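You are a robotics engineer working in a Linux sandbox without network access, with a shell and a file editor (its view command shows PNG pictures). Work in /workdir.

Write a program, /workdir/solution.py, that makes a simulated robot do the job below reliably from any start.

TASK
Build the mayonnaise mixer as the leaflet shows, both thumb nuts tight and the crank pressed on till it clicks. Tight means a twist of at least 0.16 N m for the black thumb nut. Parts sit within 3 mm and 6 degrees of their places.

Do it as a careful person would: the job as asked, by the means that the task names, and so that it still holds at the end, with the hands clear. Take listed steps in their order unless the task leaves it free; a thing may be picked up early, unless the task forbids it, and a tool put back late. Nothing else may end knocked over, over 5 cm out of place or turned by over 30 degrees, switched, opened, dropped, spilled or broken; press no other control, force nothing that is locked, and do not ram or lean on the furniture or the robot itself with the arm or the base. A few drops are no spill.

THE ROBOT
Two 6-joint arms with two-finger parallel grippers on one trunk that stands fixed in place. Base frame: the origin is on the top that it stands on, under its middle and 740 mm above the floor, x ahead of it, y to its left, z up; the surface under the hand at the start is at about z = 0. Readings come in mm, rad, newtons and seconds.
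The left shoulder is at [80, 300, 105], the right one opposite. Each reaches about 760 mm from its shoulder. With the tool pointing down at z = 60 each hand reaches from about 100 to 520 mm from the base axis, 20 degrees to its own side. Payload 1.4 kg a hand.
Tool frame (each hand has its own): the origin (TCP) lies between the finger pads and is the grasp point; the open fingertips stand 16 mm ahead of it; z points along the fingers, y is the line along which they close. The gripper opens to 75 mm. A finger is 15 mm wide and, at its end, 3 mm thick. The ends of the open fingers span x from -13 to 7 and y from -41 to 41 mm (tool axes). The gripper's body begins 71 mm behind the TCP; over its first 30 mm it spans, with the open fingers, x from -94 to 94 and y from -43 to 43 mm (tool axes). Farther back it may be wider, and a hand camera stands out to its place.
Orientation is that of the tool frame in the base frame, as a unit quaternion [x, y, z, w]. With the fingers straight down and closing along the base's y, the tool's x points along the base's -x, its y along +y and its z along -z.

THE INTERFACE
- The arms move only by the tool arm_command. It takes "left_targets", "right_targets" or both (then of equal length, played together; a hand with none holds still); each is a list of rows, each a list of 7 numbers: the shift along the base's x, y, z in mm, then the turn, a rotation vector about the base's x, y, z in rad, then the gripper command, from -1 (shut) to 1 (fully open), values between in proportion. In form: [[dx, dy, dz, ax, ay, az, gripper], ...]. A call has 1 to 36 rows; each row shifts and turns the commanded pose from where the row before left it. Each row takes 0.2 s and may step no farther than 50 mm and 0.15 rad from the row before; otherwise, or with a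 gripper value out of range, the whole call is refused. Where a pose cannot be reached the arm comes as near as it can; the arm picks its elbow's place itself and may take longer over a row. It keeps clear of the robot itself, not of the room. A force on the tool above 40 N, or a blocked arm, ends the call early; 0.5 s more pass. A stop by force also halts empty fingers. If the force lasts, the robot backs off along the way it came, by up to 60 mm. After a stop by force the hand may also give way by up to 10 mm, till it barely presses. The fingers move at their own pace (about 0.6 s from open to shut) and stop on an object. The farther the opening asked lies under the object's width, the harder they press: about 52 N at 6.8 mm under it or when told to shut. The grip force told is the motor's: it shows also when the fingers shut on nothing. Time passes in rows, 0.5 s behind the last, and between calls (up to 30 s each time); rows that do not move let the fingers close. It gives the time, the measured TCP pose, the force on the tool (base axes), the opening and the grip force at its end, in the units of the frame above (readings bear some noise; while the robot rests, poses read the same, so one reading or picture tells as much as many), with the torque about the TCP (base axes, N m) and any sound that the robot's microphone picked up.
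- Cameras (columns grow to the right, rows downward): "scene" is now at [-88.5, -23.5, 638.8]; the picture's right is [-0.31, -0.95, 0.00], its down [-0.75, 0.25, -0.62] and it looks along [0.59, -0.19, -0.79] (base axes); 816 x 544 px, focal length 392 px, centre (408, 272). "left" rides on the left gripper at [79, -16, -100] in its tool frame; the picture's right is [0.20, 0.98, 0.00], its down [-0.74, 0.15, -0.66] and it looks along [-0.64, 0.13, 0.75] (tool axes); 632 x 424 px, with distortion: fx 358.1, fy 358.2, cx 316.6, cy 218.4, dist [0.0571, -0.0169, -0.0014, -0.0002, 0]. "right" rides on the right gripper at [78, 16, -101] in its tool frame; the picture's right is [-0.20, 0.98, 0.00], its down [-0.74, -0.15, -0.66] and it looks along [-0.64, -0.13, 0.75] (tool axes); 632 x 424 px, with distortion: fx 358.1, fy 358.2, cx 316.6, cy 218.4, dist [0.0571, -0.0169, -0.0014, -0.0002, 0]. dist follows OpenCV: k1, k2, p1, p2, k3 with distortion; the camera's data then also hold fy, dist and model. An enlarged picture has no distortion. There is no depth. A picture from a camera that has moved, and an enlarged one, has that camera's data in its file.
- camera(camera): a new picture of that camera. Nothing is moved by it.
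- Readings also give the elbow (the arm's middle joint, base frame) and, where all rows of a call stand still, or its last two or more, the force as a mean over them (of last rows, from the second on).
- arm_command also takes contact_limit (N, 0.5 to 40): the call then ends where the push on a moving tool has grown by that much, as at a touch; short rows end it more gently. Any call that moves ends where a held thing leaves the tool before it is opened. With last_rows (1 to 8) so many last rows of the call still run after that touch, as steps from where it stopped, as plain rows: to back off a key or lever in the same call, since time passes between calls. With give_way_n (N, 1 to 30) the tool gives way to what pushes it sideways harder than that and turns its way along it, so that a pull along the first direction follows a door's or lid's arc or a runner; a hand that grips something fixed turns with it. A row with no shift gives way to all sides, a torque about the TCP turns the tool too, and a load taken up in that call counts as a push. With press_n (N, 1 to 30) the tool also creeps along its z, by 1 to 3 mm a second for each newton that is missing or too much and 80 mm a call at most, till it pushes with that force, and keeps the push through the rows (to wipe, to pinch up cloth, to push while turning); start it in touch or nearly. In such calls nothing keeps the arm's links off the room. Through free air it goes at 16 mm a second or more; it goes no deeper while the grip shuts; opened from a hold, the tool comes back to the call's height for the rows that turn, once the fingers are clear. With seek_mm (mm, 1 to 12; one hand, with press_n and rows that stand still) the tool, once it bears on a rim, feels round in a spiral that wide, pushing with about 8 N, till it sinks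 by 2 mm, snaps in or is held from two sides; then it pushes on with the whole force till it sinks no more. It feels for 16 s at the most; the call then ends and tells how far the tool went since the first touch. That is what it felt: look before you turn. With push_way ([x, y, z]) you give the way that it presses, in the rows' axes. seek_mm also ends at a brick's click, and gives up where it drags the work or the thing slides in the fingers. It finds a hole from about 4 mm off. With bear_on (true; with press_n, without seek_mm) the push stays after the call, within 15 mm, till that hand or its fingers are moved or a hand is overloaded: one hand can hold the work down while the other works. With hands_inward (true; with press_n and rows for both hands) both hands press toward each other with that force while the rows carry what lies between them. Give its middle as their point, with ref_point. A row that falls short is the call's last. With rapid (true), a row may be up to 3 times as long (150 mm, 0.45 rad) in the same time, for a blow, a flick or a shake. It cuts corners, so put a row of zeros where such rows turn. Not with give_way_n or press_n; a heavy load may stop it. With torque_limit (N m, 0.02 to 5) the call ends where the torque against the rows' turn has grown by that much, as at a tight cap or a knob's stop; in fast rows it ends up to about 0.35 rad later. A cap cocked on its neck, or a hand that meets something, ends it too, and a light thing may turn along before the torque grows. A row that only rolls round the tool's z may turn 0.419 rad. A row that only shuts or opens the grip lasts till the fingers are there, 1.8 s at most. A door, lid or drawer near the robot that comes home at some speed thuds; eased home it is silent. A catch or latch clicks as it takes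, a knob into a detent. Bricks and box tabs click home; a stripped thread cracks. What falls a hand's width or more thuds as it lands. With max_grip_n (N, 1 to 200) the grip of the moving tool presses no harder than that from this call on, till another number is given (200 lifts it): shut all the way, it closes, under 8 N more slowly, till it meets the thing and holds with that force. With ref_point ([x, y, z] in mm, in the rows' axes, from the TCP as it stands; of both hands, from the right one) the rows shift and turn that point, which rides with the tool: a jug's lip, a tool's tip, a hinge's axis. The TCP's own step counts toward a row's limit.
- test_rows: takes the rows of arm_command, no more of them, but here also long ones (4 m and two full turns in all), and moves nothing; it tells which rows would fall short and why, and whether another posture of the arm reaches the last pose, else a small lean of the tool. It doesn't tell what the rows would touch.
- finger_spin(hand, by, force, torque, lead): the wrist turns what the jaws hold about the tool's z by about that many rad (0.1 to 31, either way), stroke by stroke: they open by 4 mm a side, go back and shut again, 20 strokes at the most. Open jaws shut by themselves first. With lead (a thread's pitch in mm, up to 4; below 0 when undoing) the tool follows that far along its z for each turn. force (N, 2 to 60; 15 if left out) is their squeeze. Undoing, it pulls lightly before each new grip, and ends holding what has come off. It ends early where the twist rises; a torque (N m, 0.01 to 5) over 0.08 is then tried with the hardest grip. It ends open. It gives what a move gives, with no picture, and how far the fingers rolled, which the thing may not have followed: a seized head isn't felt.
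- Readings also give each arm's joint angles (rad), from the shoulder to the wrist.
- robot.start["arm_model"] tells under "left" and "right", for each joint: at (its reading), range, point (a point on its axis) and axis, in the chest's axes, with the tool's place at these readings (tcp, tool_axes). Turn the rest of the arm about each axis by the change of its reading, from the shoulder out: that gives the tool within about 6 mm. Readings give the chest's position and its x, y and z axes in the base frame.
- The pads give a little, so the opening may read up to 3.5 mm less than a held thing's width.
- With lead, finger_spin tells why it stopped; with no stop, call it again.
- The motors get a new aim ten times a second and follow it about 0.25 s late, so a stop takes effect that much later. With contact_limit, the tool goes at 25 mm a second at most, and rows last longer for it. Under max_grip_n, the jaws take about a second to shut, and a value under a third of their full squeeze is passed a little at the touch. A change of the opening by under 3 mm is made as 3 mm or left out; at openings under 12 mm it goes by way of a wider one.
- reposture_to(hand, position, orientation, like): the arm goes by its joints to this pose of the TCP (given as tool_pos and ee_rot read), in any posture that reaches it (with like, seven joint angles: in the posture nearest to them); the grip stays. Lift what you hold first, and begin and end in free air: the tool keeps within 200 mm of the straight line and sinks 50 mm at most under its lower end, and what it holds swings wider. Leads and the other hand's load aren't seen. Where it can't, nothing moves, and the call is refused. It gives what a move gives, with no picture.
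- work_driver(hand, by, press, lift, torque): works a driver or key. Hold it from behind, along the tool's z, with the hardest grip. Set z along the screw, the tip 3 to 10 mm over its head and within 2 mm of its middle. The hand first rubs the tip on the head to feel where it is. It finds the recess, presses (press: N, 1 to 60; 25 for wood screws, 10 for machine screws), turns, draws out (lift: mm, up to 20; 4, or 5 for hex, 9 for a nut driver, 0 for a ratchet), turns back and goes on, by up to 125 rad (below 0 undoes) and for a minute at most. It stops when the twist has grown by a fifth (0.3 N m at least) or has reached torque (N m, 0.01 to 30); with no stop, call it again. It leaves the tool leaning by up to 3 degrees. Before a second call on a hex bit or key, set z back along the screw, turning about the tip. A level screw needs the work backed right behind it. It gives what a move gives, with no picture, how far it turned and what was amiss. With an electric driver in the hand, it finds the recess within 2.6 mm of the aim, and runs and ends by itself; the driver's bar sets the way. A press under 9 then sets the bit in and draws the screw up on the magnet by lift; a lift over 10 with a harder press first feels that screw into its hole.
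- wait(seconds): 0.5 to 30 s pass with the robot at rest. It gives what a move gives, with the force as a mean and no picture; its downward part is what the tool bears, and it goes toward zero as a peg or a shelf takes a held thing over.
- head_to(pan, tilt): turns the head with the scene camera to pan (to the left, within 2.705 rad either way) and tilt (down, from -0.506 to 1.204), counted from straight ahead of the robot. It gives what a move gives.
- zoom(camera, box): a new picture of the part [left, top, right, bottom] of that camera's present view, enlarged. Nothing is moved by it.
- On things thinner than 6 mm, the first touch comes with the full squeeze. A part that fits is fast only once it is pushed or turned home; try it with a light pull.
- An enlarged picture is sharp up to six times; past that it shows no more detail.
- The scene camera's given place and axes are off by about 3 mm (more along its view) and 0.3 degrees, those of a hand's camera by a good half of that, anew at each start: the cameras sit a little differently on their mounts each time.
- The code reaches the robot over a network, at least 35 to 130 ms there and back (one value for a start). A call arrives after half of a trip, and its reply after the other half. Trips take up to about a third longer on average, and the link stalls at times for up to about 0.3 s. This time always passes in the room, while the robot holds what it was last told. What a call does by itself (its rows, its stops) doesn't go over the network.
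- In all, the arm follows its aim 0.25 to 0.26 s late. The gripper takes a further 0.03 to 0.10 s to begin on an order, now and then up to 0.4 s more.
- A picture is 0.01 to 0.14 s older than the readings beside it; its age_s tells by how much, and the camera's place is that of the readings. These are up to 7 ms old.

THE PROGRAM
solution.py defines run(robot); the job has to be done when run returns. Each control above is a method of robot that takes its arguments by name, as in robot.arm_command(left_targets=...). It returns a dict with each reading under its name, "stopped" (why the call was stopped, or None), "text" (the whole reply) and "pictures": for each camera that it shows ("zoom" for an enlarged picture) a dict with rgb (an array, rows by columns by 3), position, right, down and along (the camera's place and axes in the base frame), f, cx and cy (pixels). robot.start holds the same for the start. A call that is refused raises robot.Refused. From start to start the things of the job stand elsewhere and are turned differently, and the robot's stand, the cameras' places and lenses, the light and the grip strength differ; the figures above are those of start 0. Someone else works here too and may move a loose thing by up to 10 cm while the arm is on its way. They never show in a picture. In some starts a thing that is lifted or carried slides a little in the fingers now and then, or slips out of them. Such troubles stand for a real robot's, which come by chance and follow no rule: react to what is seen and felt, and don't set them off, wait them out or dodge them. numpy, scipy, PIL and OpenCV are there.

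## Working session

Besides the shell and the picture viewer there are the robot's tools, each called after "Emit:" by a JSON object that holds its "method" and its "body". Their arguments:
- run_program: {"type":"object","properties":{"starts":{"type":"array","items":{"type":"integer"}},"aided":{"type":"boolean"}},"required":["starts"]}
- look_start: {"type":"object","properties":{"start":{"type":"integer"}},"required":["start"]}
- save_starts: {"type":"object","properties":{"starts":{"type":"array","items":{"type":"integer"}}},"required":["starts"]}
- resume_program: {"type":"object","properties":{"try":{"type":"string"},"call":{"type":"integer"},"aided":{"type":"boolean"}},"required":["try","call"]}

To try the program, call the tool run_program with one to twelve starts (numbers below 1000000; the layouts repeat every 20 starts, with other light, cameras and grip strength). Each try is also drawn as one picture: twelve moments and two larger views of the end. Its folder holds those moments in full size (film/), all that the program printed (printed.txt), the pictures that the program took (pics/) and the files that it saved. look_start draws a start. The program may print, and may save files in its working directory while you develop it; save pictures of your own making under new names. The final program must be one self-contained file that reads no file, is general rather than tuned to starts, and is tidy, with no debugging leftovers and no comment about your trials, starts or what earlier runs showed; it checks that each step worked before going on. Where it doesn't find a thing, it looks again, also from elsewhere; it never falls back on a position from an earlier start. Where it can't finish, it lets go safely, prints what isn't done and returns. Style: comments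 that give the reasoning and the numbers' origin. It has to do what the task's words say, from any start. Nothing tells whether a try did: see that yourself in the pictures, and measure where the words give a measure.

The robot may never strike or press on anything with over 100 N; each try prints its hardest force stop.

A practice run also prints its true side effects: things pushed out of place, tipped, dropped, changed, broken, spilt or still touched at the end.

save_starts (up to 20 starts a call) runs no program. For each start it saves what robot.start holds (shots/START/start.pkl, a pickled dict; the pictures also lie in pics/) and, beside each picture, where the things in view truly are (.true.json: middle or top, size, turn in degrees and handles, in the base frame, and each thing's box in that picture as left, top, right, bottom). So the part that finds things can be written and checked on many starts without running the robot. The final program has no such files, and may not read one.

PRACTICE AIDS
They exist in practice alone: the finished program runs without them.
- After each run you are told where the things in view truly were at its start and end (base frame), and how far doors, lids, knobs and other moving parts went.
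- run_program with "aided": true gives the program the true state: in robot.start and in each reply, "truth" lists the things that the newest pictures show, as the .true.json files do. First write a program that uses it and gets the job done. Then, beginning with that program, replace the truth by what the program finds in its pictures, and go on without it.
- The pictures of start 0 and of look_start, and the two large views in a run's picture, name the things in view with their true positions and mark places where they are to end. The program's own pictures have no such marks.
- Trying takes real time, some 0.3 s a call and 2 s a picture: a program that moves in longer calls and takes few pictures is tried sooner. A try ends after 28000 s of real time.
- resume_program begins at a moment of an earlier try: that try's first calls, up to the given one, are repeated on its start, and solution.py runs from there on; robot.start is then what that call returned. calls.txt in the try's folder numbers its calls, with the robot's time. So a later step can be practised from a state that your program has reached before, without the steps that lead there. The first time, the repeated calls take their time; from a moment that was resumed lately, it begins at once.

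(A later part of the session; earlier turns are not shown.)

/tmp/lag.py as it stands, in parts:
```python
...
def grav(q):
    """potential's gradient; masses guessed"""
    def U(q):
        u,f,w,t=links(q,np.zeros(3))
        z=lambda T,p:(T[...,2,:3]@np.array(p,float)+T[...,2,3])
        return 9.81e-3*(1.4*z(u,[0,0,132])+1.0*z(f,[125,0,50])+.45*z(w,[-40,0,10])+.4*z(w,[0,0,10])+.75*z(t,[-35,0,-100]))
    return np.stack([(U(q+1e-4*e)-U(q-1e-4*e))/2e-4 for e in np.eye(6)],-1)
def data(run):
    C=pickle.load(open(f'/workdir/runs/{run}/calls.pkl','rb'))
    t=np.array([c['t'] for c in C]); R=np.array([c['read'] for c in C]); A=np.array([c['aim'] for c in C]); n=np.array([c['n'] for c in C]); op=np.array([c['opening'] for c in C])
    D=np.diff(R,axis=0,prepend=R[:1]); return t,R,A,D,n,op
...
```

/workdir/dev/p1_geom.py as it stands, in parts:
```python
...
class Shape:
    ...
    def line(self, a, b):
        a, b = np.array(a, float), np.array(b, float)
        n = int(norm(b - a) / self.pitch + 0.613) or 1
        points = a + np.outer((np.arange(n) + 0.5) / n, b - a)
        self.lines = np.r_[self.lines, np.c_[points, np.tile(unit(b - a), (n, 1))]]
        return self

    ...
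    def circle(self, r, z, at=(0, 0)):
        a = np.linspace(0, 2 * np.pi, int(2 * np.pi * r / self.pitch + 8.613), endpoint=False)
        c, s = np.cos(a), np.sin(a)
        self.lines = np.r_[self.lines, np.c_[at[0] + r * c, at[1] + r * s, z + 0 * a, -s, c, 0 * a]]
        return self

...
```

```bash
cd /workdir/dev; cat p7_bench.py; cat devlog.py
```

```text
from p6_find import *  #DEV


# ------------------------------------------------------------------ what is known of the work place

FLAT = loose(8, 0.01, z=0.01, yaw=3)            # for a thing that lies flat, and may have slid


def plainness(body):
    return body.kind.plain if isinstance(body, Part) else PLAIN


def share(views):
    """How much these views show of what they should; a few points alone count for little."""
    return sum(sure for _, sure, _ in views) / (sum(due for _, _, due in views) + 3)


class Bench:
    """The things on the table, the arms and the cameras, each where it was last seen to be."""

    def __init__(self, robot):
        self.robot = robot
        self.arm, self.watcher = Arm(robot, "right"), Arm(robot, "left")
        self.head = Body("scene camera", T=camera_pose(robot.start["pictures"]["scene"]))
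        self.board = Body("board", Shape(4, 0.3).slab(*BOARD_HALF, BOARD_TOP, 5))
        self.rack, self.rests, self.room = (Body(name, shape, parent=self.board) for name, shape in (
            ("rack", rack_shape()), ("strap's rests", rests_shape()), ("room", room_shape())))
        self.leaflet = Body("leaflet", leaflet_shape())
        self.stand = Body("stand", stand_shape())
        self.foot = Body("stand's foot", Shape(2, 0.4).slab(120, 62, FOOT_TOP, 2), parent=self.stand)
        self.parts = parts_in_order(self.stand)
        self.fixtures = []
        self.cameras = {"scene": self.head, "right": self.arm.camera, "left": self.watcher.camera}
        self.lenses = {name: (data["f"], np.array([data["cx"], data["cy"]]), np.array(data["rgb"].shape[1::-1]))
                       for name, data in robot.start["pictures"].items()}

    def things(self):
        return self.fixtures + [part for part in self.parts if part.known]

    def blockers(self):
        return self.things() + [self.arm.bulk, self.watcher.bulk]

    def over_board(self, points, border=0):
        return (abs(apply(inv(self.board.T), points)[..., :2]) < BOARD_HALF - border).all(-1)

    def picture(self, name):
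        return Picture(self.robot.camera(camera=name)["pictures"][name], self.cameras[name])

    def enlarged(self, name, points, pixel):
        """One picture of all that lies between these points, with pixels of about that size (mm)."""
        f, centre, size = self.lenses[name]
        seen = apply(inv(self.cameras[name].T), points)
        uv = (centre + f * seen[:, :2] / np.maximum(seen[:, 2:], 50)).clip(0, size)
        tile = size / np.clip(np.median(seen[:, 2]) / f / pixel, 1.01, 6)
        middle, half = (uv.max(0) + uv.min(0)) / 2, ((uv.max(0) - uv.min(0) - tile) / 2).clip(0)
        columns, rows = (np.linspace(m - h, m + h, int(np.ceil(2 * h / (t - 3))) + 1).clip(t / 2, s - t / 2)
                         for m, h, t, s in zip(middle, half, tile, size))
        tiles = [self.robot.zoom(camera=name, box=np.r_[at - tile / 2, at + tile / 2].tolist())["pictures"]["zoom"]
                 for at in np.array(list(itertools.product(columns, rows)))]
        return Picture(paste(tiles), self.cameras[name])

    def fit_best(self, pictures, bodies, judged, free, tries):
        """Fit in each of the ways given, as (reach, {frame: pose to begin from}), till the judged
        bodies show as plainly as they should. Keeps the best fit and returns how plain they are in it."""
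        before = {frame: frame.local for frame in free}
        results = [(0, before, {})]
        for reach, starts in tries:
            for frame in free:
                frame.local = before[frame]
            for frame, T in starts.items():
                frame.T = T
            found = fit(pictures, bodies, free, self.blockers(), reach, before)
            views = [(body, sure.sum(), plainness(body) * len(sure)) for body in bodies for sure in found[body]]
            score = share([view for view in views if view[0] in judged])
            results.append((score, {frame: frame.local for frame in free},
                            {body: share([view for view in views if view[0] is body])
                             for body in bodies if sum(map(len, found[body])) > 25}))
            # Where one of several cameras disagrees, the fit is off along the others' line of sight.
            if score > 0.85 and (len(pictures) == 1 or all(sure > 0.6 * due - 5 for body, sure, due in views if body in judged)):
                break
        score, poses, self.seen = max(results, key=lambda result: result[0])
        for frame in free:
            frame.local = poses[frame]
        if len(results) > 2: print('      tries', [round(float(r[0]), 2) for r in results[1:]])  #DEV
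        return score

    def in_view(self, picture):
        return [body for body in self.things() if len(body.shape.edges(1e3 * X))
                and picture.shows(middle_of(body), -body.shape.radius / max(picture.pixel(middle_of(body)), 0.05))]

    def place_camera(self, arm, picture):
        """Find from its camera's picture where the hand truly is. Returns how sure that is."""
        bodies = [body for body in self.in_view(picture) if body is not arm.held]
        doubt = arm.doubt()

        def tries():
            yield 10, {}
            yield from ((10, {arm.tool: T}) for T in aim_camera(picture, arm.tool, bodies, self.blockers(), doubt + loose(3, 0.7)))

        return self.fit_best([picture], bodies, bodies, {arm.tool: doubt}, tries()) if bodies else 0

    def look(self, subjects=(), point=None, guess=None):
        """Measure where the hand is, and the subjects: a dict of bodies and how far each may be off.
        With a point, the two far cameras look there as well. They stand at right angles, so that
        each sees the way that the other can't. guess: where else the subjects may well be.
        Leaves in self.seen how plainly each body showed."""
        arm, pictures = self.arm, [self.picture("right")]
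        before = arm.tool.T  #DEV
        free = {arm.tool: loose(1.5, 0.4), self.stand: loose(0.3, 0.02, z=0.02, yaw=0.1)}
        if point is not None:
            self.watcher.take(arm.reply)        # soft joints creep at rest, by some degrees in ten minutes
            pictures += [self.enlarged(name, point[None], 0.3) for name in ("scene", "left")]
            free.update({self.head: loose(0.2, 0.02), self.watcher.tool: loose(0.5, 0.08)})
            wb = self.watcher.tool.T  #DEV
        sure = self.place_camera(arm, pictures[0])
        bodies = list(dict.fromkeys(body for picture in pictures for body in self.in_view(picture)))
        free.update({body: loose(0.5, 0.2, z=0.1, yaw=1) for body in bodies if body in self.parts and body.parent is None})
        free.update(subjects)
        self.fit_best(pictures, bodies, list(subjects) or bodies, free, [(6, {}), *[(8, guess)] * bool(guess), (14, {}), (30, {})])
        if point is not None and self.seen.get(self.stand, 1) < 0.7:        # it may have been nudged
            built = [body for body in bodies if body.rides_on(self.stand)]
            self.fit_best(pictures, bodies, built, {**free, self.stand: FLAT, arm.tool: loose(5, 1)}, [(14, {}), (30, {})])
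        if point is not None:
            print('      watcher', (apply(self.watcher.tool.T @ inv(wb), point) - point).round(1))  #DEV
            self.watcher.learn_offset()
        if sure > 0.5:
            arm.learn_offset()
        else:
            arm.place_tool()
        n = record(" ".join(b.name for b in subjects), pictures, self.things(), self.blockers())  #DEV
        d = step_to(before, arm.tool.T); print(f'    look {n} sure {sure:.2f} hand', d[:3].round(1), 'offset', np.degrees(arm.offset).round(1), {b.name: round(float(self.seen.get(b, -1)), 2) for b in [*subjects, self.stand]})  #DEV

    def grey(self, picture):
        """The board's colour in this picture, by which the light's cast is told."""
        points = apply(self.board.T, [(x, y, BOARD_TOP) for x in range(-150, 151, 10) for y in range(-330, 331, 10)])
        points = points[picture.shows(points)]
        points = points[~hidden(points, picture.camera.T[:3, 3], self.blockers())]
        return np.median(picture.sample(picture.log, picture.project(points)) if len(points) else picture.log[::9, ::9].reshape(-1, 3), 0)

    def lay(self, part, eye):
        """Slide a loose part along its line of sight till it rests on what is under it."""
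        leaning = part.kind.leans and 0.3 < abs(part.T[2, 2]) < 0.97
        for bearer, level in ((self.foot, BOARD_TOP + FOOT_TOP), (self.rests, REST_TOP), (self.board, BOARD_TOP), (None, 0)):
            ray = middle_of(part) - eye
            part.T = pose(ray * (level - lowest(part.shape, part.T)) / ray[2]) @ part.T
            # Only a long part reaches from one rest to the other; the others bear what has its middle on them.
            if bearer is self.rests:
                borne = part.shape.radius > 70 and overlap(Body("", part.shape, pose(-2 * Z) @ part.T), bearer) > 1
            else:
                borne = bearer and bearer.shape.distance(apply(inv(bearer.T), [[*middle_of(part)[:2], level - 5]]))[0] < 0
            if borne and not leaning:
                break

    def find_stand(self, search):
        both = stand_shape().slab(120, 62, FOOT_TOP, 2)
        found = [search.shifted(both, pose((x, y, BOARD_TOP), rot(Z * yaw)), 70, 3.5)
                 for x in (220, 340, 460) for y in (-430, -310, -190, -70) for yaw in deg(np.arange(-120, -59, 4))]
        return max(found, key=lambda item: item[0])[1]

    def find_fixtures(self, picture):
        """Find the stand, and from it the board under it and the leaflet behind it."""
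        search = Search(picture, [self.arm.bulk], np.array([350, -250, 0]))
        self.stand.T = self.find_stand(search)
        fit([picture], [self.stand, self.foot], {self.stand: FLAT}, [self.stand, self.foot], 24)
        # The board's middle lies some 80 mm behind the stand, and the leaflet leans back at its far edge.
        for body, start in ((self.board, pose((0, 80, -BOARD_TOP), rot(Z * np.pi / 2))),
                            (self.leaflet, pose((0, 257, 4 - BOARD_TOP), rot(Z * np.pi / 2) @ rot(Y * 0.509)))):
            found = [search.shifted(body.shape, self.stand.T @ pose((dx, dy, 0)) @ moved(start, np.r_[0, 0, 0, Z * yaw]), 25, 2.5)
                     for dx in (-80, -40, 0, 40, 80) for dy in (-40, 0, 40) for yaw in deg(np.arange(-6, 6.1, 1.5))]
            body.T = max(found, key=lambda item: item[0])[1]
            fit([picture], [body], {body: FLAT}, [self.stand, self.foot, self.arm.bulk], 24)
        bodies = [self.stand, self.foot, self.board, self.rack, self.leaflet]
        # The table is level and the sizes are known, which tells the camera's height and tilt.
        for reach in (32, 10):
            found = fit([picture], bodies, {self.stand: FLAT, self.board: FLAT, self.leaflet: loose(5, 1.5),
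                                            self.head: loose(0.01, 0.3, z=6, yaw=0.01)}, bodies + [self.arm.bulk], reach)
        print({b.name: [round(float(s.mean()), 2) for s in f] for b, f in found.items()})  #DEV
        if any(sure.mean() > SURE * PLAIN for sure in found[self.stand]):
            self.fixtures = bodies + [self.rests, self.room]

    def check_fixtures(self, picture):
        """The board and the stand are loose, too."""
        self.fit_best([picture], [self.board, self.rack], [self.board, self.rack], {self.board: FLAT}, [(6, {}), (24, {})])

        def tries():
            yield from ((6, {}), (24, {}))
            yield 24, {self.stand: self.find_stand(Search(picture, [self.arm.bulk], self.stand.T[:3, 3]))}

        bodies = [body for body in self.things() if body.rides_on(self.stand)]
        if self.fit_best([picture], bodies, bodies, {self.stand: 100 * FLAT}, tries()) < 0.6:
            raise Upset("the stand isn't to be seen")

    def check_parts(self, picture):
        """Forget the places of the loose parts that this picture would show there, but doesn't."""
        for part in self.parts:
            if part.known and not part.done and len(visible_edges(part, picture, self.blockers())) \
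                    > 0.6 * len(visible_edges(part, picture, [], border=-np.inf)):
                part.known = self.fit_best([picture], [part], [part], {part: doubt_at_rest(part)}, [(6, {}), (16, {})]) > 0.6

    def find_parts(self, picture, border):
        """Look for the parts that are missing, on the board and within border (mm) of it."""
        search = Search(picture, self.blockers(), self.stand.T[:3, 3], self.grey(picture))
        # Large and plain things first: what they explain can't be mistaken for something else.
        for fallen, kind in itertools.product((0, 1), sorted(KINDS.values(), key=lambda kind: -kind.shape.radius)):
            missing = [part for part in self.parts if part.kind is kind and not part.known]
            if not missing:
                continue
            cell = 110 if kind.shape.radius > 100 else 70
            xs, ys = (np.linspace(cell / 2 - half, half - cell / 2, int(2 * half / cell) + 1) for half in BOARD_HALF + border)
            cells = [c for c in apply(self.board.T, list(itertools.product(xs, ys, [BOARD_TOP])))
                     if picture.shows(c, -60) and (not kind.tint or search.coloured(c, cell, kind.tint[0]))]
            starts = [resting(kind.shape, R, c, BOARD_TOP) for c in cells for R in rests(kind, kind.tilts[fallen])]
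            found = self.likely(search, missing[0], starts, cell)
            if kind.leans and not fallen:
                found += self.likely(search, missing[0], self.leaning(kind), cell)
            for _, T in sorted(found, key=lambda item: -item[0]):
                if missing:
                    part = missing[0]
                    part.T = T
                    # It is judged anew, as its twin may have taken those edges meanwhile.
                    score = search.support(part)
                    free = self.has_room(part, 3)  #DEV
                    if DEBUG or score > .55: print('  ', part.name, round(score, 2), middle_of(part).round(), round(np.degrees(angle(T[:3, 2], Z))), free)  #DEV
                    # What shows in full is there, even if it has come to lie on or against something else.
                    if score > (SURE if self.has_room(part, 3) else 0.95):
                        part.known = True
                        search.explain(missing.pop(0))

    def has_room(self, part, tolerance):
        return all(overlap(part, other) < tolerance for other in self.things() if other not in (part, self.board))

    def leaning(self, kind):
        """Poses in which a flat part leans on the board's edges, with its low side on the table."""
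        starts = []
        for axis, side in itertools.product((0, 1), (-1, 1)):
            out, along = side * self.board.T[:3, axis], self.board.T[:3, 1 - axis]
            for s, tilt in itertools.product(np.arange(35 - BOARD_HALF[1 - axis], BOARD_HALF[1 - axis], 70), (22, 35, 47, 59)):
                middle = self.board.T[:3, 3] + out * (BOARD_HALF[axis] + 8) + along * s
                starts += [resting(kind.shape, rot(np.cross(Z, out) * deg(tilt)) @ rot(Z * yaw), middle, 0) for yaw in kind.yaws]
        return starts

    def likely(self, search, part, starts, cell):
        """The few best poses for the part near those starts, each fitted and scored."""
        kind, picture = part.kind, search.picture
        grain = np.clip(kind.shape.radius / 38, 1, 3)
        found = sorted((search.shifted(kind.shape, T, 0.62 * cell, grain, kind.tint) for T in starts), key=lambda item: -item[0])
        tried, scored = [], []
        for rough, T in found[:300]:
            part.T = T
            if len(scored) == 10 or any(norm(step_to(T, other) * [1, 1, 1, 30, 30, 30]) < 12 for other in tried):
                continue
            tried.append(T)
            if not self.has_room(part, 6) or hidden(apply(T, kind.shape.skin), search.eye, search.known).mean() > 0.8:
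                continue
            for reach in (8 * grain, 6, 4):
                self.lay(part, search.eye)
                fit([picture], [part], {part: doubt_at_rest(part)}, search.known, reach)
                line_up_teeth(part, [picture], search.known)
            score = search.support(part)
            scored.append((score, part.T))
            if DEBUG: print('      cand', round(rough, 2), round(score, 2), middle_of(part).round(), round(np.degrees(angle(part.T[:3, 2], Z))))  #DEV
        return scored
DEBUG=0 #DEV
"""development only: logs"""
import pickle, os, time, numpy as np, cv2
ON=[True]; N=[0]; T0=time.time(); CALLS=[]
def trace(arm,rows,aim,options):
    r=arm.reply; s=arm.side
    CALLS.append(dict(t=r['time_s'],n=len(rows),aim=np.array(aim),read=arm.read.copy(),lags=arm.lags.copy(),F=r[s+'_ft_force'],M=r[s+'_torque'],opening=arm.opening,T=arm.tool.T,text=r['text'][:0],stopped=r['stopped']))
    extra=[l for l in r['text'].splitlines() if any(w in l.lower() for w in('sound','click','thud','crack','hear'))]
    if abs(aim-arm.read).max()>.07 and len(rows)<36: print('   SHORT',(aim-arm.read).round(3),[l for l in r['text'].splitlines() if not l.startswith(('left_','right_','chest','head','time_s'))])
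    if extra: print('   SOUND',extra)
def record(tag,pictures,bodies,blockers):
    if not ON[0]: return
    from dbg import overlay
    os.makedirs('looks',exist_ok=True); N[0]+=1
    data=dict(tag=tag,pictures=[dict(jpg=cv2.imencode('.jpg',p.rgb,[cv2.IMWRITE_JPEG_QUALITY,97])[1],f=p.f,centre=p.centre,T=p.camera.T,cam=p.camera.name) for p in pictures],
              bodies={b.name:b.T for b in bodies},arm=[(b.T,b.shape.balls) for b in blockers if b.name.endswith(' arm')])
    pickle.dump(data,open('looks/%03d_%s.pkl'%(N[0],tag.replace(' ','_')),'wb'))
    return N[0]
def save(): pickle.dump(CALLS,open('calls.pkl','wb'))
class Counting:
    """wraps the robot: counts calls, for resume_program"""
    def __init__(s,robot): s._r=robot; s.start=robot.start; s.Refused=robot.Refused; s.n=0; s.last=robot.start; s.truth={}
    def __getattr__(s,name):
        f=getattr(s._r,name)
        def call(**k):
            s.n+=1; r=f(**k); s.last=r if 'time_s' in r else s.last
            for t in r.get('truth') or []: s.truth.setdefault(s.n,[]).append(t)
            return r
        return call
def _shared(robot):
    from p4_parts import KINDS
    d={'robot':robot}
    for k,v in KINDS.items(): d['kind '+k]=v; d['shape '+k]=v.shape
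    return d
def checkpoint(job,name):
    robot=job.robot; ids={id(v):k for k,v in _shared(robot).items()}
    class P(pickle.Pickler):
        def persistent_id(s,o): return ids.get(id(o))
    job.arm.take(robot.wait(seconds=0.5))
    for a in (job.arm,job.watcher): a.reply={k:v for k,v in dict(a.reply).items() if k!='pictures'}
    os.makedirs('/workdir/states',exist_ok=True)
    key=state_key(robot.last)
    with open('/workdir/states/%s.pkl'%key,'wb') as f: P(f).dump((job,robot.n))
    print('== %s  call %d  t %.0f  real %.0f'%(name,robot.n,robot.last['time_s'],time.time()-T0),flush=True)
def state_key(r): return '%.1f_%.0f'%(r['time_s'],1000*r['left_joint angles'][1])
def restore(robot):
    import glob
    sh=_shared(robot)
    class U(pickle.Unpickler):
        def persistent_load(s,k): return sh[k]
    t=robot.start['time_s']; fs=glob.glob('/workdir/states/*.pkl')
    def cost(f):
        a,b=os.path.basename(f)[:-4].split('_'); return abs(float(a)-t)+abs(float(b)-1000*robot.start['left_joint angles'][1])
    f=min(fs,key=cost); print('restoring',f,cost(f))
    job,robot.n=U(open(f,'rb')).load(); print('joint mismatch',(job.arm.read-np.delete(robot.start['right_joint angles'],2)).round(3))
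    for a in (job.arm,job.watcher):
        if hasattr(a,'fixes'):
            from p5_arm import links,SHOULDERS,deg
            read,T=a.read,a.tool.T; a.error,a.unsure=np.zeros(9),np.diag(np.r_[deg([1,1,1,4,4,4]),20,20,20]**2)
            for q,o in a.fixes: a.read=q; a.tool.T=links(q+o,SHOULDERS[a.side])[3]; a.learn_offset()
            a.read=read; a.tool.T=T; a.learn_offset(); del a.fixes; print(a.error)
    from p4_parts import parts_in_order
    for p,new in zip(job.parts,parts_in_order(job.stand)): p.seat=new.seat; p.__dict__.update({k:v for k,v in new.__dict__.items() if k not in p.__dict__})
    job.arm.__dict__.setdefault("grip",job.arm.opening); job.arm.__dict__.setdefault("clicked",False)
    job.arm.take(robot.start); return job
```

```bash
cd /workdir/dev; cat p2_vision.py p6_find.py; cat /tmp/lag.py
```

```text
from p1_geom import *  #DEV


# ------------------------------------------------------------------ pictures

WAYS = 8            # edge directions told apart in a search


def camera_pose(data):
    return true_up(pose(data["position"], np.c_[data["right"], data["down"], data["along"]]))


class Picture:
    """A picture without distortion; camera is the Body whose pose it was taken from."""

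    def __init__(self, data, camera):
        self.rgb, self.camera = data["rgb"], camera
        # Pixel centres lie at whole numbers here, half a pixel from the camera's count.
        self.f, self.centre = data["f"], np.array([data["cx"], data["cy"]]) - 0.5
        self.size = np.array(self.rgb.shape[1::-1])
        if "dist" in data:
            # A 5 % longer lens keeps the straightened picture free of empty borders.
            lens, straight = (np.array([[fx, 0, self.centre[0]], [0, fy, self.centre[1]], [0, 0, 1]])
                              for fx, fy in ((self.f, data["fy"]), (1.05 * self.f,) * 2))
            grid = cv2.initUndistortRectifyMap(lens, np.array(data["dist"], float), None, straight,
                                               self.rgb.shape[1::-1], cv2.CV_32FC1)
            self.rgb = cv2.remap(self.rgb, *grid, cv2.INTER_CUBIC, borderMode=cv2.BORDER_REPLICATE)
            self.f *= 1.05
        # On a log scale an edge counts the same in the light and in the shade.
        self.log = cv2.GaussianBlur(np.log(self.rgb.astype(np.float32) + 25), (0, 0), 0.8)
        self.maps = {}

    def project(self, points):
        p = apply(inv(self.camera.T), points)
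        return self.centre + self.f * p[..., :2] / np.maximum(p[..., 2:], 1)

    def ray(self, pixel):
        return self.camera.T[:3, :3] @ np.r_[(np.asarray(pixel) - self.centre) / self.f, 1]

    def shows(self, points, border=3):
        uv = self.project(points)
        return ((uv > border) & (uv < self.size - 1 - border)).all(-1) & \
               (apply(inv(self.camera.T), points)[..., 2] > 20)

    def pixel(self, point):
        """The width of a pixel at that point, in mm."""
        return apply(inv(self.camera.T), point)[..., 2] / self.f

    def normals(self, points, directions):
        along = unit(self.project(points + 0.05 * directions) - self.project(points))
        return np.c_[-along[:, 1], along[:, 0]]

    def sample(self, image, uv):
        flat = uv.reshape(len(uv), -1, 2).astype(np.float32)
        out = cv2.remap(image, flat, None, cv2.INTER_LINEAR, borderMode=cv2.BORDER_REPLICATE)
        return out.reshape(uv.shape[:-1] + image.shape[2:])

    def crossings(self, uv, normals, reach, keep=5):
        """The strongest edges that cross each normal within reach: offsets (px) and strengths (0..1)."""
        offsets = np.arange(-reach - 2, reach + 3)
        along = np.c_[normals[:, 1], -normals[:, 0]]
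        grid = uv[:, None, None] + offsets[:, None, None] * normals[:, None, None] \
            + np.array([-1.5, 0, 1.5])[:, None] * along[:, None, None]
        strip = self.sample(self.log, grid)
        across = norm((strip[:, 2:] - strip[:, :-2]).mean(2), axis=-1) / 2
        askew = norm(strip[:, 1:-1, 2] - strip[:, 1:-1, 0], axis=-1) / 3
        before, here, after = across[:, :-2], across[:, 1:-1], across[:, 2:]
        peak = (here > before) & (here >= after)
        shift = 0.5 * (before - after) / np.minimum(before - 2 * here + after, -1e-9)
        # Grain gives slopes of about 0.01 a pixel; an edge that runs askew is another edge.
        strength = peak * here ** 2 / (here ** 2 + 0.03 ** 2 + (2.5 * askew[:, 1:-1]) ** 2)
        best = np.argsort(-strength, axis=1)[:, :keep]
        return (np.take_along_axis(offsets[2:-2] + shift.clip(-1, 1), best, 1),
                np.take_along_axis(strength, best, 1))

    def edge_maps(self, shrink):
        """For each direction, how much an edge runs that way nearby. Clutter, which has edges of
        all directions, comes out as naught."""
        if shrink not in self.maps:
            small = cv2.resize(self.log, None, fx=1 / shrink, fy=1 / shrink, interpolation=cv2.INTER_AREA)
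            gx, gy = (cv2.Scharr(small, -1, i, 1 - i) / 32 for i in (1, 0))
            xx, yy, xy = (gx * gx).sum(2), (gy * gy).sum(2), (gx * gy).sum(2)
            way = np.arctan2(2 * xy, xx - yy) / 2
            strength = (xx + yy) / (xx + yy + 0.04 ** 2)
            maps = np.array([cv2.GaussianBlur(cv2.dilate(strength * np.cos(way - k * np.pi / WAYS) ** 10,
                                                         np.ones((2, 2))), (0, 0), 0.7) for k in range(WAYS)])
            self.maps[shrink] = maps - maps.mean(0)
        return self.maps[shrink]


def hidden(points, eye, blockers):
    out = np.zeros(len(points), bool)
    for other in blockers:
        back = inv(other.T)
        out[~out] = other.shape.hides(apply(back, points[~out]), apply(back, eye), other.grow)
    return out


def visible_edges(body, picture, blockers, spacing=3.0, border=3):
    """The points of the body's edges that this picture can show, some spacing pixels apart
    (in the body's frame), and their directions."""
    T, eye = body.T, picture.camera.T[:3, 3]
    edges = body.shape.edges(apply(inv(T), eye))
    points, directions = apply(T, edges[:, :3]), edges[:, 3:] @ T[:3, :3].T
    seen_length = norm(np.cross(directions, unit(points - eye)), axis=1)
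    share = np.minimum(body.shape.pitch * seen_length / np.maximum(picture.pixel(points), 1e-3) / spacing, 1)
    keep = picture.shows(points, border) & (np.diff(np.floor(np.cumsum(share)), prepend=0) > 0)
    keep[keep] = ~hidden(points[keep], eye, [body] + [b for b in blockers if b is not body])
    return edges[keep]


class Match:
    """The edges found round one body's edges in one picture."""

    def __init__(self, body, picture, blockers, reach):
        self.body, self.picture = body, picture
        self.edges = visible_edges(body, picture, blockers)
        if len(self.edges):
            points = apply(body.T, self.edges[:, :3])
            self.uv = picture.project(points)
            self.normals = picture.normals(points, self.edges[:, 3:] @ body.T[:3, :3].T)
            self.offsets, self.strengths = picture.crossings(self.uv, self.normals, reach)

    def misses(self, blur):
        """The points, how far (px) the likely edge lies from each, and how sure that is."""
        points = apply(self.body.T, self.edges[:, :3])
        miss = self.offsets - ((self.picture.project(points) - self.uv) * self.normals).sum(1)[:, None]
        weight = self.strengths * np.exp(-0.5 * (miss / blur) ** 2)
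        total = weight.sum(1)
        return points, (weight * miss).sum(1) / (total + 1e-9), total / (total + 0.15)

    def gradient(self, points):
        """How far the points cross their normals in the picture for each mm of shift in the room."""
        C = self.picture.camera.T
        p = apply(inv(C), points)
        g = np.c_[self.normals, -(self.normals * p[:, :2]).sum(1) / p[:, 2]] * (self.picture.f / p[:, 2:])
        return g @ C[:3, :3].T


def loose(shift, tilt, z=None, yaw=None):
    """A covariance for a pose: mm and degrees; z and yaw, about the room's upright, may differ."""
    return np.diag(np.r_[shift, shift, shift if z is None else z,
                         deg([tilt, tilt, tilt if yaw is None else yaw])] ** 2 + 1e-10)


def fit(pictures, bodies, free, blockers, reach=8, expected=None):
    """Move the free frames till the bodies' edges lie on those in the pictures.

    free maps each frame to the covariance of its pose about the expected one (by default, where
    it is now). reach is how many pixels off the edges may be at first; each round halves it.
    Returns for each body, and for each picture, how surely each of its edge points was found."""
    frames = list(free)
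    expected = {f: (expected or {}).get(f, f.local) for f in frames}
    prior = [np.linalg.inv(free[f]) for f in frames]
    blur = reach / 2
    while True:
        matches = [Match(b, p, blockers, int(2.5 * blur + 1.5)) for p in pictures for b in bodies]
        matches = [m for m in matches if len(m.edges)]
        for width in (blur, blur * 0.85, blur * 0.7, blur * 0.6):
            H, g = np.zeros((6 * len(frames),) * 2), np.zeros(6 * len(frames))
            for i, f in enumerate(frames):
                at = slice(6 * i, 6 * i + 6)
                H[at, at] = prior[i]
                g[at] = prior[i] @ step_to(f.T, expected[f] if f.parent is None else f.parent.T @ expected[f])
            for m in matches:
                points, miss, sure = m.misses(width)
                slope = m.gradient(points)
                J = np.hstack([np.c_[slope, np.cross(points - f.T[:3, 3], slope)]
                               * (m.body.rides_on(f) - m.picture.camera.rides_on(f)) for f in frames])
                # Neighbouring points err alike, so each counts as if it were 1.5 px unsure, or more;
                # and however many there are, they can't place a thing better than its form is known.
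                slack = m.body.shape.slack / m.picture.pixel(points)
                weighted = J.T * (sure / (max(1.5, 1.5 * width) ** 2 + slack ** 2 * len(points) / 2))
                H += weighted @ J
                g += weighted @ miss
            step = np.linalg.solve(H, g)
            changes = [inv(f.T) @ moved(f.T, step[6 * i:6 * i + 6]) for i, f in enumerate(frames)]
            for f, change in zip(frames, changes):
                f.local = true_up(f.local @ change)
        if blur < 1.3:
            break
        blur = max(blur / 2, 1.2)
    return {b: [m.misses(0.8)[2] for m in matches if m.body is b] for b in bodies}


def slide(maps, uv, layers, reach):
    """The mean of maps[layer] at the points uv, for every shift of up to reach pixels.
    The layers count about alike, however many points each has."""
    total = np.zeros((len(maps),) + (2 * reach + 1,) * 2, np.float32)
    height, width = maps.shape[1:]
    for (u, v), k in zip(np.round(uv).astype(int) - reach, layers):
        u0, v0, u1, v1 = max(u, 0), max(v, 0), min(u + 2 * reach + 1, width), min(v + 2 * reach + 1, height)
        if u1 > u0 and v1 > v0:
            total[k, v0 - v:v1 - v, u0 - u:u1 - u] += maps[k, v0:v1, u0:u1]
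    counts = np.bincount(layers, minlength=len(maps))
    weights = 1 / (counts + 0.5 * counts.mean())
    return np.tensordot(weights, total, 1) / (weights @ counts)


def way_of(normals):
    return np.round(np.arctan2(normals[:, 1], normals[:, 0]) * WAYS / np.pi).astype(int) % WAYS


def aim_camera(picture, frame, bodies, blockers, doubt, tries=4):
    """Poses of the frame that carries the camera, drawn from the covariance doubt, at which the
    bodies' edges lie best on the picture's; the best first."""
    start, camera, rng = frame.T, inv(frame.T) @ picture.camera.T, np.random.default_rng(0)
    edges = [(b.T, visible_edges(b, picture, blockers, 6)) for b in bodies]
    points = np.concatenate([apply(T, e[:, :3]) for T, e in edges])
    directions = np.concatenate([e[:, 3:] @ T[:3, :3].T for T, e in edges])
    if len(points) < 20:
        return []
    every, shrink = len(points) // 250 + 1, 3
    points, layers = points[::every], way_of(picture.normals(points, directions))[::every]
    maps = np.pad(picture.edge_maps(shrink), ((0, 0), (20, 20), (20, 20)))
    counts = np.bincount(layers)
    weights = 1 / (counts + 0.5 * counts.mean())[layers]

    def aimed(T, reach):
        """Each drawn pose is also turned about the camera, which only slides the picture."""
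        C = T @ camera
        p = apply(inv(C), points)
        uv = (picture.centre + picture.f * p[:, :2] / np.maximum(p[:, 2:], 1) + 0.5) // shrink + 20
        u, v = uv.clip(10, np.array(maps.shape[:0:-1]) - 11).astype(int).T[:, :, None, None]
        shifts = np.arange(-reach, reach + 1)
        score = np.tensordot(weights, maps[layers[:, None, None], v + shifts[:, None], u + shifts], 1)
        v, u = shifts[list(np.unravel_index(score.argmax(), score.shape))] * shrink / picture.f
        return score.max(), C @ turn([v, -u, 0]) @ inv(camera)

    found, centres = [], [start]
    for spread, count, reach in ((1.2, 500, 8), (0.4, 40, 3), (0.15, 30, 2)):
        found += [aimed(moved(T, step), reach) for T in centres
                  for step in spread * rng.multivariate_normal(np.zeros(6), doubt, count)]
        centres = []
        for _, T in sorted(found, key=lambda item: -item[0]):
            if len(centres) < 8 and all(norm(step_to(T, other) * [1, 1, 1, 200, 200, 200]) > 8 for other in centres):
                centres.append(T)
    return centres[:tries]
from p5_arm import *  #DEV


# ------------------------------------------------------------------ finding things in a picture

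# Each colour against the board's grey, on the log scale: brightness, red less green, green less blue.
TINTS = {"green": (-0.07, -0.28, 0.18), "brass": (-0.33, 0.26, 0.72), "red": (-0.2, 0.9, 0.03),
         "black": (-0.6, 0.03, -0.03), "cream": (0.35, 0.08, 0.07), "steel": (0.5, 0.05, -0.01)}
SURE = 0.68         # a thing is there if it shows this much of what it should; clutter gives up to 0.6


def likeness(colours, grey, tint):
    """How well (0..1) these colours go with the tint; strong colours may stray farther."""
    r, g, b = np.moveaxis(colours - grey, -1, 0)
    light, warm, yellow = TINTS[tint]
    spread = 0.06 + 0.3 * np.hypot(warm, yellow)
    return np.exp(-0.5 * (((r + g + b) / 3 - light) ** 2 / 0.3 ** 2
                          + ((r - g - warm) ** 2 + (g - b - yellow) ** 2) / spread ** 2))


def paste(tiles):
    """One picture of the enlarged parts of one view."""
    centres = np.array([(tile["cx"], tile["cy"]) for tile in tiles])
    centre = centres.max(0)
    size = np.ceil(centre - centres.min(0)).astype(int) + tiles[0]["rgb"].shape[1::-1]
    rgb = np.zeros((size[1], size[0], 3), np.uint8)
    for tile, shift in zip(tiles, centre - centres):
        cv2.warpAffine(tile["rgb"], np.c_[np.eye(2), shift], tuple(size), rgb, cv2.INTER_LINEAR, cv2.BORDER_TRANSPARENT)
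    return dict(tiles[0], rgb=rgb, cx=centre[0], cy=centre[1])


def middle_of(body):
    return apply(body.T, body.shape.middle)


def lowest(shape, T):
    return apply(T, shape.skin)[:, 2].min()


def resting(shape, R, middle, level):
    """The pose with these axes whose middle is over that point and whose lowest point is at that level."""
    T = pose(np.r_[middle[:2], 0] - R @ shape.middle, R)
    return pose(Z * (level - lowest(shape, T))) @ T


class Search:
    """Looks for things in one picture, leaving out the edges of those that are known already."""

    def __init__(self, picture, known, centre, grey=None):
        self.picture, self.known, self.grey = picture, list(known), grey
        self.eye, self.pixel = picture.camera.T[:3, 3], max(picture.pixel(centre), 0.1)
        self.unexplained = np.ones(picture.size[::-1], np.uint8)
        self.cache = {}
        for body in known:
            self.explain(body)

    def explain(self, body):
        if body not in self.known:
            self.known.append(body)
        edges = visible_edges(body, self.picture, self.known, 1)
        for u, v in self.picture.project(apply(body.T, edges[:, :3])):
            cv2.circle(self.unexplained, (int(u), int(v)), 3, 0, -1)
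        self.cache = {key: maps for key, maps in self.cache.items() if key[1]}

    def maps(self, shrink, tint=None):
        if (shrink, tint) not in self.cache:
            edges = self.picture.edge_maps(shrink)
            small = [cv2.resize(image, edges.shape[:0:-1], interpolation=cv2.INTER_AREA)
                     for image in (self.picture.log, self.unexplained.astype(np.float32))]
            self.cache[shrink, tint] = likeness(small[0], self.grey, tint)[None] if tint else edges * small[1]
        return self.cache[shrink, tint]

    def coloured(self, point, reach, tint):
        """Is there any of that colour within reach (mm) of the point?"""
        u, v = self.picture.project(point) / 4
        r = reach / self.picture.pixel(point) / 4
        window = self.maps(4, tint)[0, max(int(v - r), 0):max(int(v + r), 0), max(int(u - r), 0):max(int(u + r), 0)]
        return (window > 0.5).sum() > 8

    def shifted(self, shape, T, reach, grain, tint=None):
        """The best place for the shape within reach (mm) of T, at the same height, and its score.
        grain is about the size (mm) of the smallest detail that counts."""
        picture, probe = self.picture, Body("", shape, T)
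        middle = middle_of(probe)
        shrink = int(np.clip(round(grain / self.pixel), 1, 12))
        edges = visible_edges(probe, picture, [], 2.5 * shrink, -np.inf)
        if len(edges) < 12:
            return -1, T
        points, steps = apply(T, edges[:, :3]), int(reach / picture.pixel(middle) / shrink) + 1
        score = slide(self.maps(shrink), (picture.project(points) + 0.5) / shrink - 0.5,
                      way_of(picture.normals(points, edges[:, 3:] @ T[:3, :3].T)), steps)
        if tint:
            uv = (picture.project(apply(T, tint[1])) + 0.5) / shrink - 0.5
            score *= 0.3 + 0.7 * slide(self.maps(shrink, tint[0]), uv, np.zeros(len(uv), int), steps)
        v, u = np.unravel_index(score.argmax(), score.shape)
        ray = picture.ray(picture.project(middle) + shrink * (np.array([u, v]) - steps))
        return score[v, u], pose(self.eye + ray * (middle[2] - self.eye[2]) / ray[2] - middle) @ T

    def support(self, body):
        """The share of the body's edges that are in the picture and belong to nothing else. It is taken
        in the direction where it is worst, as one long line would match half of any thin thing."""
        match = Match(body, self.picture, self.known, 3)
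        if len(match.edges) < 12:
            return 0
        fresh = self.picture.sample(self.unexplained, match.uv) > 0
        normals, sure = match.normals[fresh], match.misses(0.8)[2][fresh]
        share = eigvalsh((normals.T * sure) @ normals, normals.T @ normals + 2 * np.eye(2))[0]
        in_view = fresh.sum() / len(visible_edges(body, self.picture, [], border=-np.inf))
        tint = body.kind.tint
        colour = 1 if not tint else likeness(self.picture.sample(
            self.picture.log, self.picture.project(apply(body.T, tint[1]))), self.grey, tint[0]).mean()
        return share / body.kind.plain * min(1, 2 * in_view) * min(1, 0.5 + colour)


def rests(kind, tilts):
    """The axes with which a part of that kind can lie at these tilts."""
    return [rot(Z * yaw) @ rot(X * deg(tilt)) for tilt in tilts
            for yaw in (kind.yaws if tilt % 180 == 0 or len(kind.yaws) > 3 else np.arange(48) * np.pi / 24)]


def line_up_teeth(part, pictures, blockers):
    """Turn a gear about its axis to where its teeth lie best on those in the pictures."""
    if part.kind.teeth:
        start, tried = part.local, []
        for yaw in np.arange(-3, 3) * np.pi / 3 / part.kind.teeth:
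            part.local = start @ turn(Z * yaw)
            matches = [Match(part, picture, blockers, 3) for picture in pictures]
            tried.append((sum(m.misses(0.8)[2].sum() for m in matches if len(m.edges)), -abs(yaw), yaw))
        part.local = start @ turn(Z * max(tried)[2])


def doubt_at_rest(part):
    """How unsure the pose of a loose part is: one that stands has no choice of height and tilt."""
    if abs(part.T[2, 2]) > 0.995:
        return loose(3, 0.7, z=0.4, yaw=4)
    return loose(3, 6 if part.kind.leans else 3, z=1, yaw=5)


def overlap(a, b):
    """How deep (mm) two bodies reach into each other."""
    return max(-one.shape.distance(apply(inv(one.T) @ other.T, other.shape.skin)).min() for one, other in ((a, b), (b, a)))
import sys,pickle,re,glob; sys.path.insert(0,'/workdir/dev')
from p3_kin import *
import matplotlib; matplotlib.use('Agg'); import matplotlib.pyplot as plt
def grav(q):
    """potential's gradient; masses guessed"""
    def U(q):
        u,f,w,t=links(q,np.zeros(3))
        z=lambda T,p:(T[...,2,:3]@np.array(p,float)+T[...,2,3])
        return 9.81e-3*(1.4*z(u,[0,0,132])+1.0*z(f,[125,0,50])+.45*z(w,[-40,0,10])+.4*z(w,[0,0,10])+.75*z(t,[-35,0,-100]))
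    return np.stack([(U(q+1e-4*e)-U(q-1e-4*e))/2e-4 for e in np.eye(6)],-1)
def data(run):
    C=pickle.load(open(f'/workdir/runs/{run}/calls.pkl','rb'))
    t=np.array([c['t'] for c in C]); R=np.array([c['read'] for c in C]); A=np.array([c['aim'] for c in C]); n=np.array([c['n'] for c in C]); op=np.array([c['opening'] for c in C])
    D=np.diff(R,axis=0,prepend=R[:1]); return t,R,A,D,n,op
if __name__=='__main__':
  runs=sys.argv[1:]
  fig,ax=plt.subplots(len(runs),7,figsize=(19,2.9*len(runs)))
  for i,run in enumerate(runs):
    t,R,A,D,n,op=data(run); G=grav(R)
    tn=float(re.search(r'== left thumb nut carried.* t (\d+)',open(f'/workdir/runs/{run}/log.txt').read()).group(1))
    for j in range(6):
        ok=(t<tn)&(t>60)&(abs(D[:,j])>.008)&(n<14)
        ax[i,j].scatter(G[ok,j] if j else t[ok],1000*(A-R)[ok,j],c=np.where(D[ok,j]>0,'r','b'),s=5); ax[i,j].set_ylim(-60,60); ax[i,j].grid()
    ok=abs(D[:,5])>.008; ax[i,6].scatter(t[ok],1000*(A-R)[ok,5],c=np.where(D[ok,5]>0,'r','b'),s=4); ax[i,6].set_ylim(-110,110); ax[i,0].set_ylabel(run)
  plt.tight_layout(); plt.savefig('/tmp/s.png',dpi=100)
```

```bash
cd /tmp; sed -i '/^import matplotlib/d' lag.py; python - <<'E'
import re
s=open('/tmp/lag.py').read()
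s=s[:s.index("if __name__")]
s+='''
def scat(img,x0,y0,w,h,x,y,c,ylim,title):
    import cv2
    cv2.rectangle(img,(x0,y0),(x0+w-4,y0+h-4),(0,0,0),1)
    if not len(x): return
    lo,hi=x.min(),x.max()+1e-9
    for v in range(-100,101,20):
        yy=int(y0+h/2-v/ylim*h/2)
        if y0<yy<y0+h-4: cv2.line(img,(x0,yy),(x0+w-4,yy),(200,200,200) if v else (90,90,90),1)
    for a,b,k in zip(x,y,c):
        cv2.circle(img,(int(x0+3+(a-lo)/(hi-lo)*(w-10)),int(np.clip(y0+h/2-b/ylim*h/2,y0,y0+h-4))),1,(0,0,255) if k else (255,0,0),-1)
    cv2.putText(img,'%s %.1f..%.1f'%(title,lo,hi),(x0+3,y0+12),0,.42,(0,0,0),1)
if __name__=='__main__':
  import cv2
  runs=sys.argv[1:]; W,H=265,230
  img=np.full((H*len(runs),W*7,3),255,np.uint8)
  for i,run in enumerate(runs):
    t,R,A,D,n,op=data(run); G=grav(R)
    tn=float(re.search(r'== left thumb nut carried.* t (\\d+)',open(f'/workdir/runs/{run}/log.txt').read()).group(1))
    for j in range(6):
        ok=(t<tn)&(t>60)&(abs(D[:,j])>.008)&(n<14)
        scat(img,j*W,i*H,W,H,G[ok,j] if j else t[ok],1000*(A-R)[ok,j],D[ok,j]>0,70,run[-3:]+' J%d'%(j+1))
    ok=abs(D[:,5])>.008; scat(img,6*W,i*H,W,H,t[ok],1000*(A-R)[ok,5],D[ok,5]>0,120,'J6 by time')
  cv2.imwrite('/tmp/s.png',img)
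'''
open('/tmp/lag.py','w').write(s)
E
python lag.py 030_start121 030_start122 030_start130 030_start132 030_start120
```

```text
(no output)
```

View /tmp/s.png

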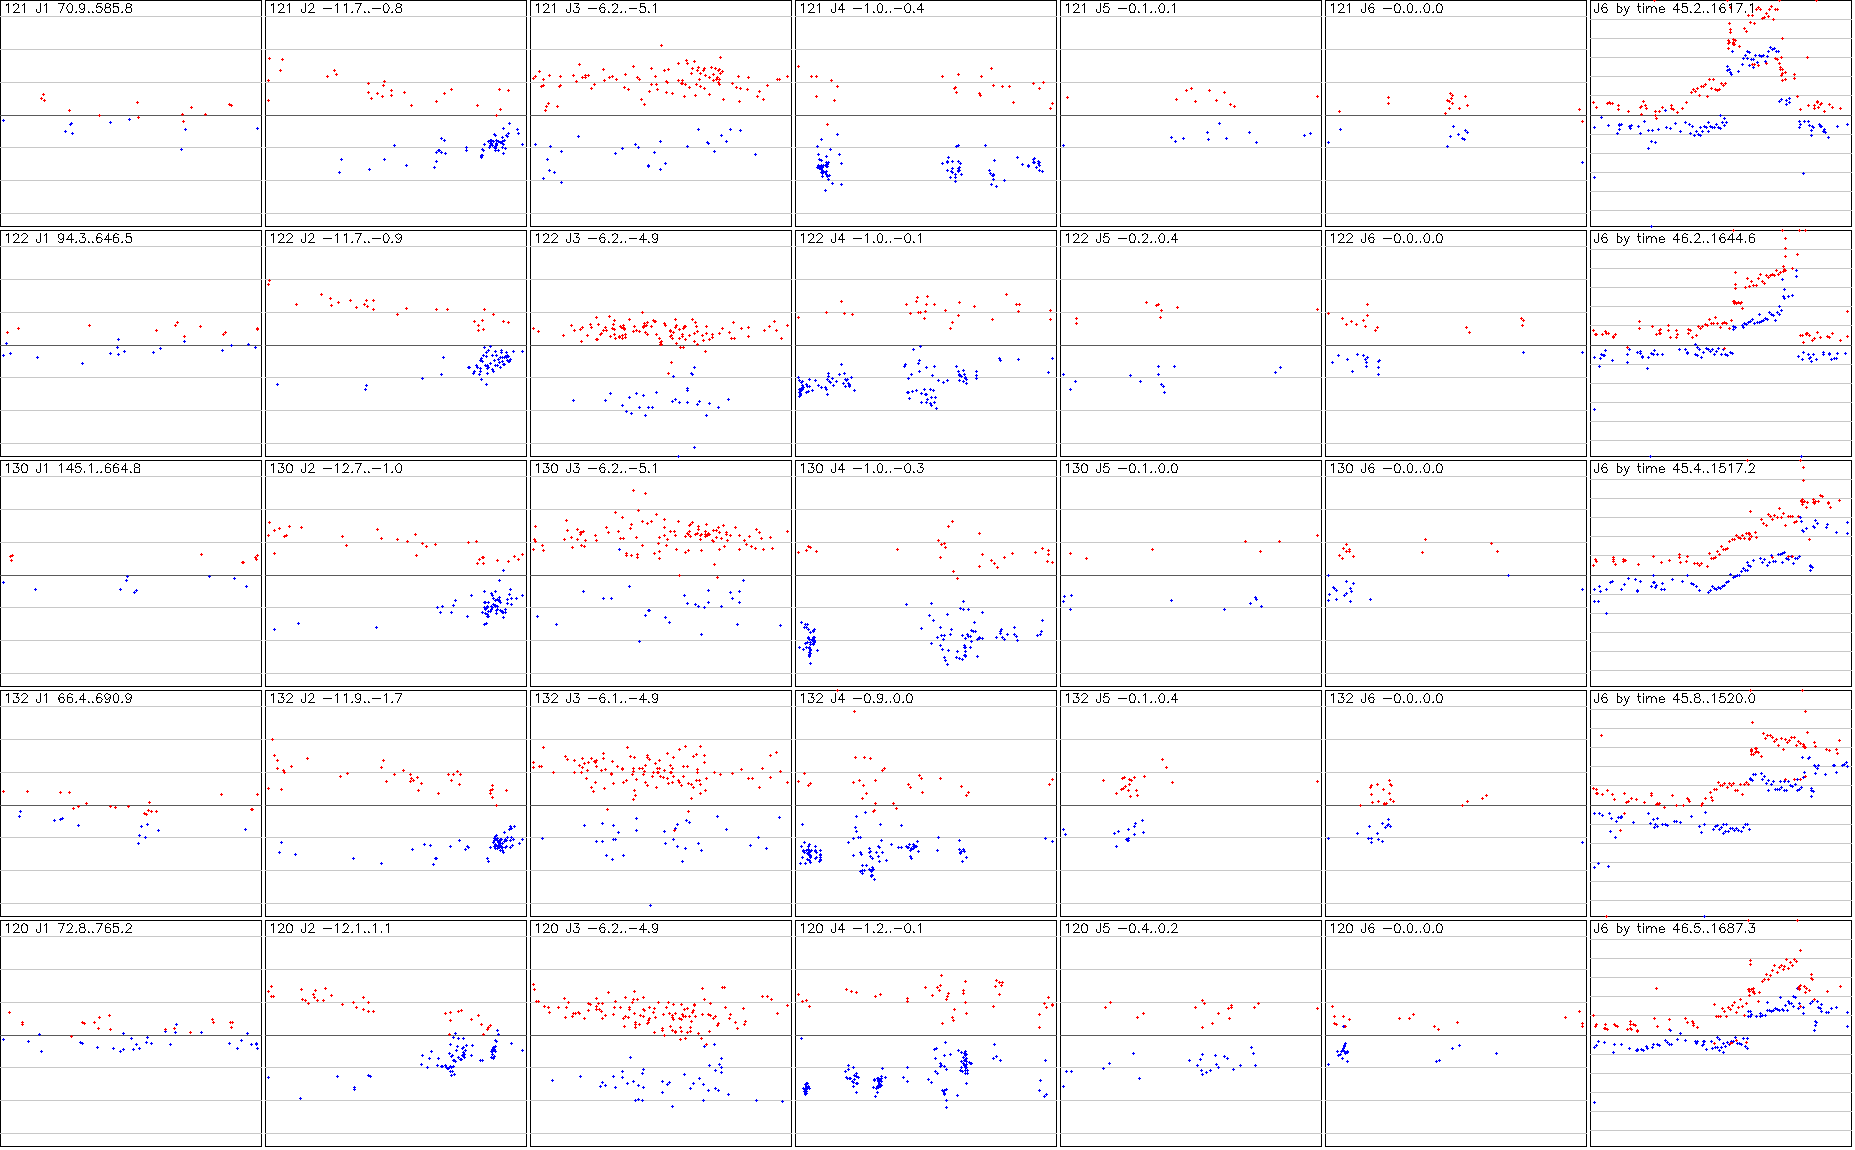

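```bash
cd /tmp; cat > lag2.py <<'E'
from lag import *
import os
runs=sorted(r for r in os.listdir('/workdir/runs') if r.startswith('030'))
np.set_printoptions(precision=1,suppress=True,linewidth=200)
for j in range(6):
  out=[]
  for run in runs:
    t,R,A,D,n,op=data(run)
    tn=float(re.search(r'== left thumb nut carried.* t (\d+)',open(f'/workdir/runs/{run}/log.txt').read()).group(1))
    ok=(t<tn)&(t>60)&(abs(D[:,j])>.008)&(n<14)&(abs(A-R)[:,j]<.06)
    s=np.sign(D[ok,j]); y=1000*(A-R)[ok,j]; x=R[ok,1]
    M=np.c_[np.ones(len(s)),s,x,s*x]
    c=np.linalg.lstsq(M,y,rcond=None)[0]; c0=np.linalg.lstsq(M[:,:2],y,rcond=None)[0]
    out.append(np.r_[c,(y-M@c).std(),c0,(y-M[:,:2]@c0).std(),x.min(),x.max()])
  out=np.array(out); print('J',j+1,'mean',out.mean(0),'\n     sd  ',out.std(0))
E
python lag2.py; grep -n -B1 -A1 reposture /workdir/runs/030_start122/calls.txt | cut -c1-150 | head -20; grep -h aim_here /workdir/runs/030*/log.txt | head -40
```

```text
J 1 mean [ 0.3  6.3  3.3  1.4  3.4 -0.   6.4  3.8 -0.6  0.7] 
     sd   [2.2 1.4 3.5 1.6 0.9 2.4 0.9 1.  0.1 0.2]
J 2 mean [-3.8 19.8 -1.7 15.4  4.8 -0.3 17.4  6.5 -0.6  0.7] 
     sd   [2.1 1.1 2.6 2.7 0.4 2.2 2.  0.6 0.1 0.1]
J 3 mean [-4.2 19.8 -2.6 -0.7  6.5 -3.8 20.2  6.7 -0.7  0.7] 
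     sd   [4.8 1.2 3.4 2.9 1.  4.7 0.9 1.1 0.1 0.1]
J 4 mean [-3.9 21.1  3.3 -7.7  5.9 -5.2 22.4  6.8 -0.6  0.7] 
     sd   [3.9 2.2 3.2 3.2 1.1 3.9 2.  0.9 0.1 0.1]
J 5 mean [-0.6 16.5  0.6  0.7  4.2 -0.7 16.4  4.4 -0.6  0.7] 
     sd   [0.9 1.7 2.6 2.2 0.9 0.9 1.9 0.9 0.1 0.1]
J 6 mean [ 0.4 12.5  0.8 -0.1  3.8  0.1 12.4  4.  -0.6  0.7] 
     sd   [2.4 1.9 3.7 2.2 0.7 2.5 1.8 0.8 0.1 0.2]
730-730 1328.3 s wait
731:731 1329.1 s reposture_to
732-732 1330.4 s arm_command
--
833-833 1482.1 s wait
834:834 1482.9 s reposture_to
835-835 1483.0 s camera
      aim_here [0.001 0.    0.002 0.    0.001 0.002] None
      aim_here [ 0.002 -0.002  0.     0.     0.     0.002] None
      aim_here [-0.002  0.    -0.004  0.003  0.002 -0.002] None
      aim_here [-0.002  0.002  0.     0.    -0.004  0.   ] None
      aim_here [-0.001  0.002  0.001 -0.002 -0.002 -0.002] None
      aim_here [-0.002  0.002  0.     0.     0.004 -0.002] None
      aim_here [-0.002 -0.002  0.     0.    -0.002  0.   ] None
      aim_here [-0.002 -0.002  0.007 -0.004  0.002 -0.002] None
      aim_here [ 0.002  0.    -0.001  0.     0.     0.   ] None
      aim_here [ 0.002  0.     0.002 -0.002  0.     0.   ] None
```

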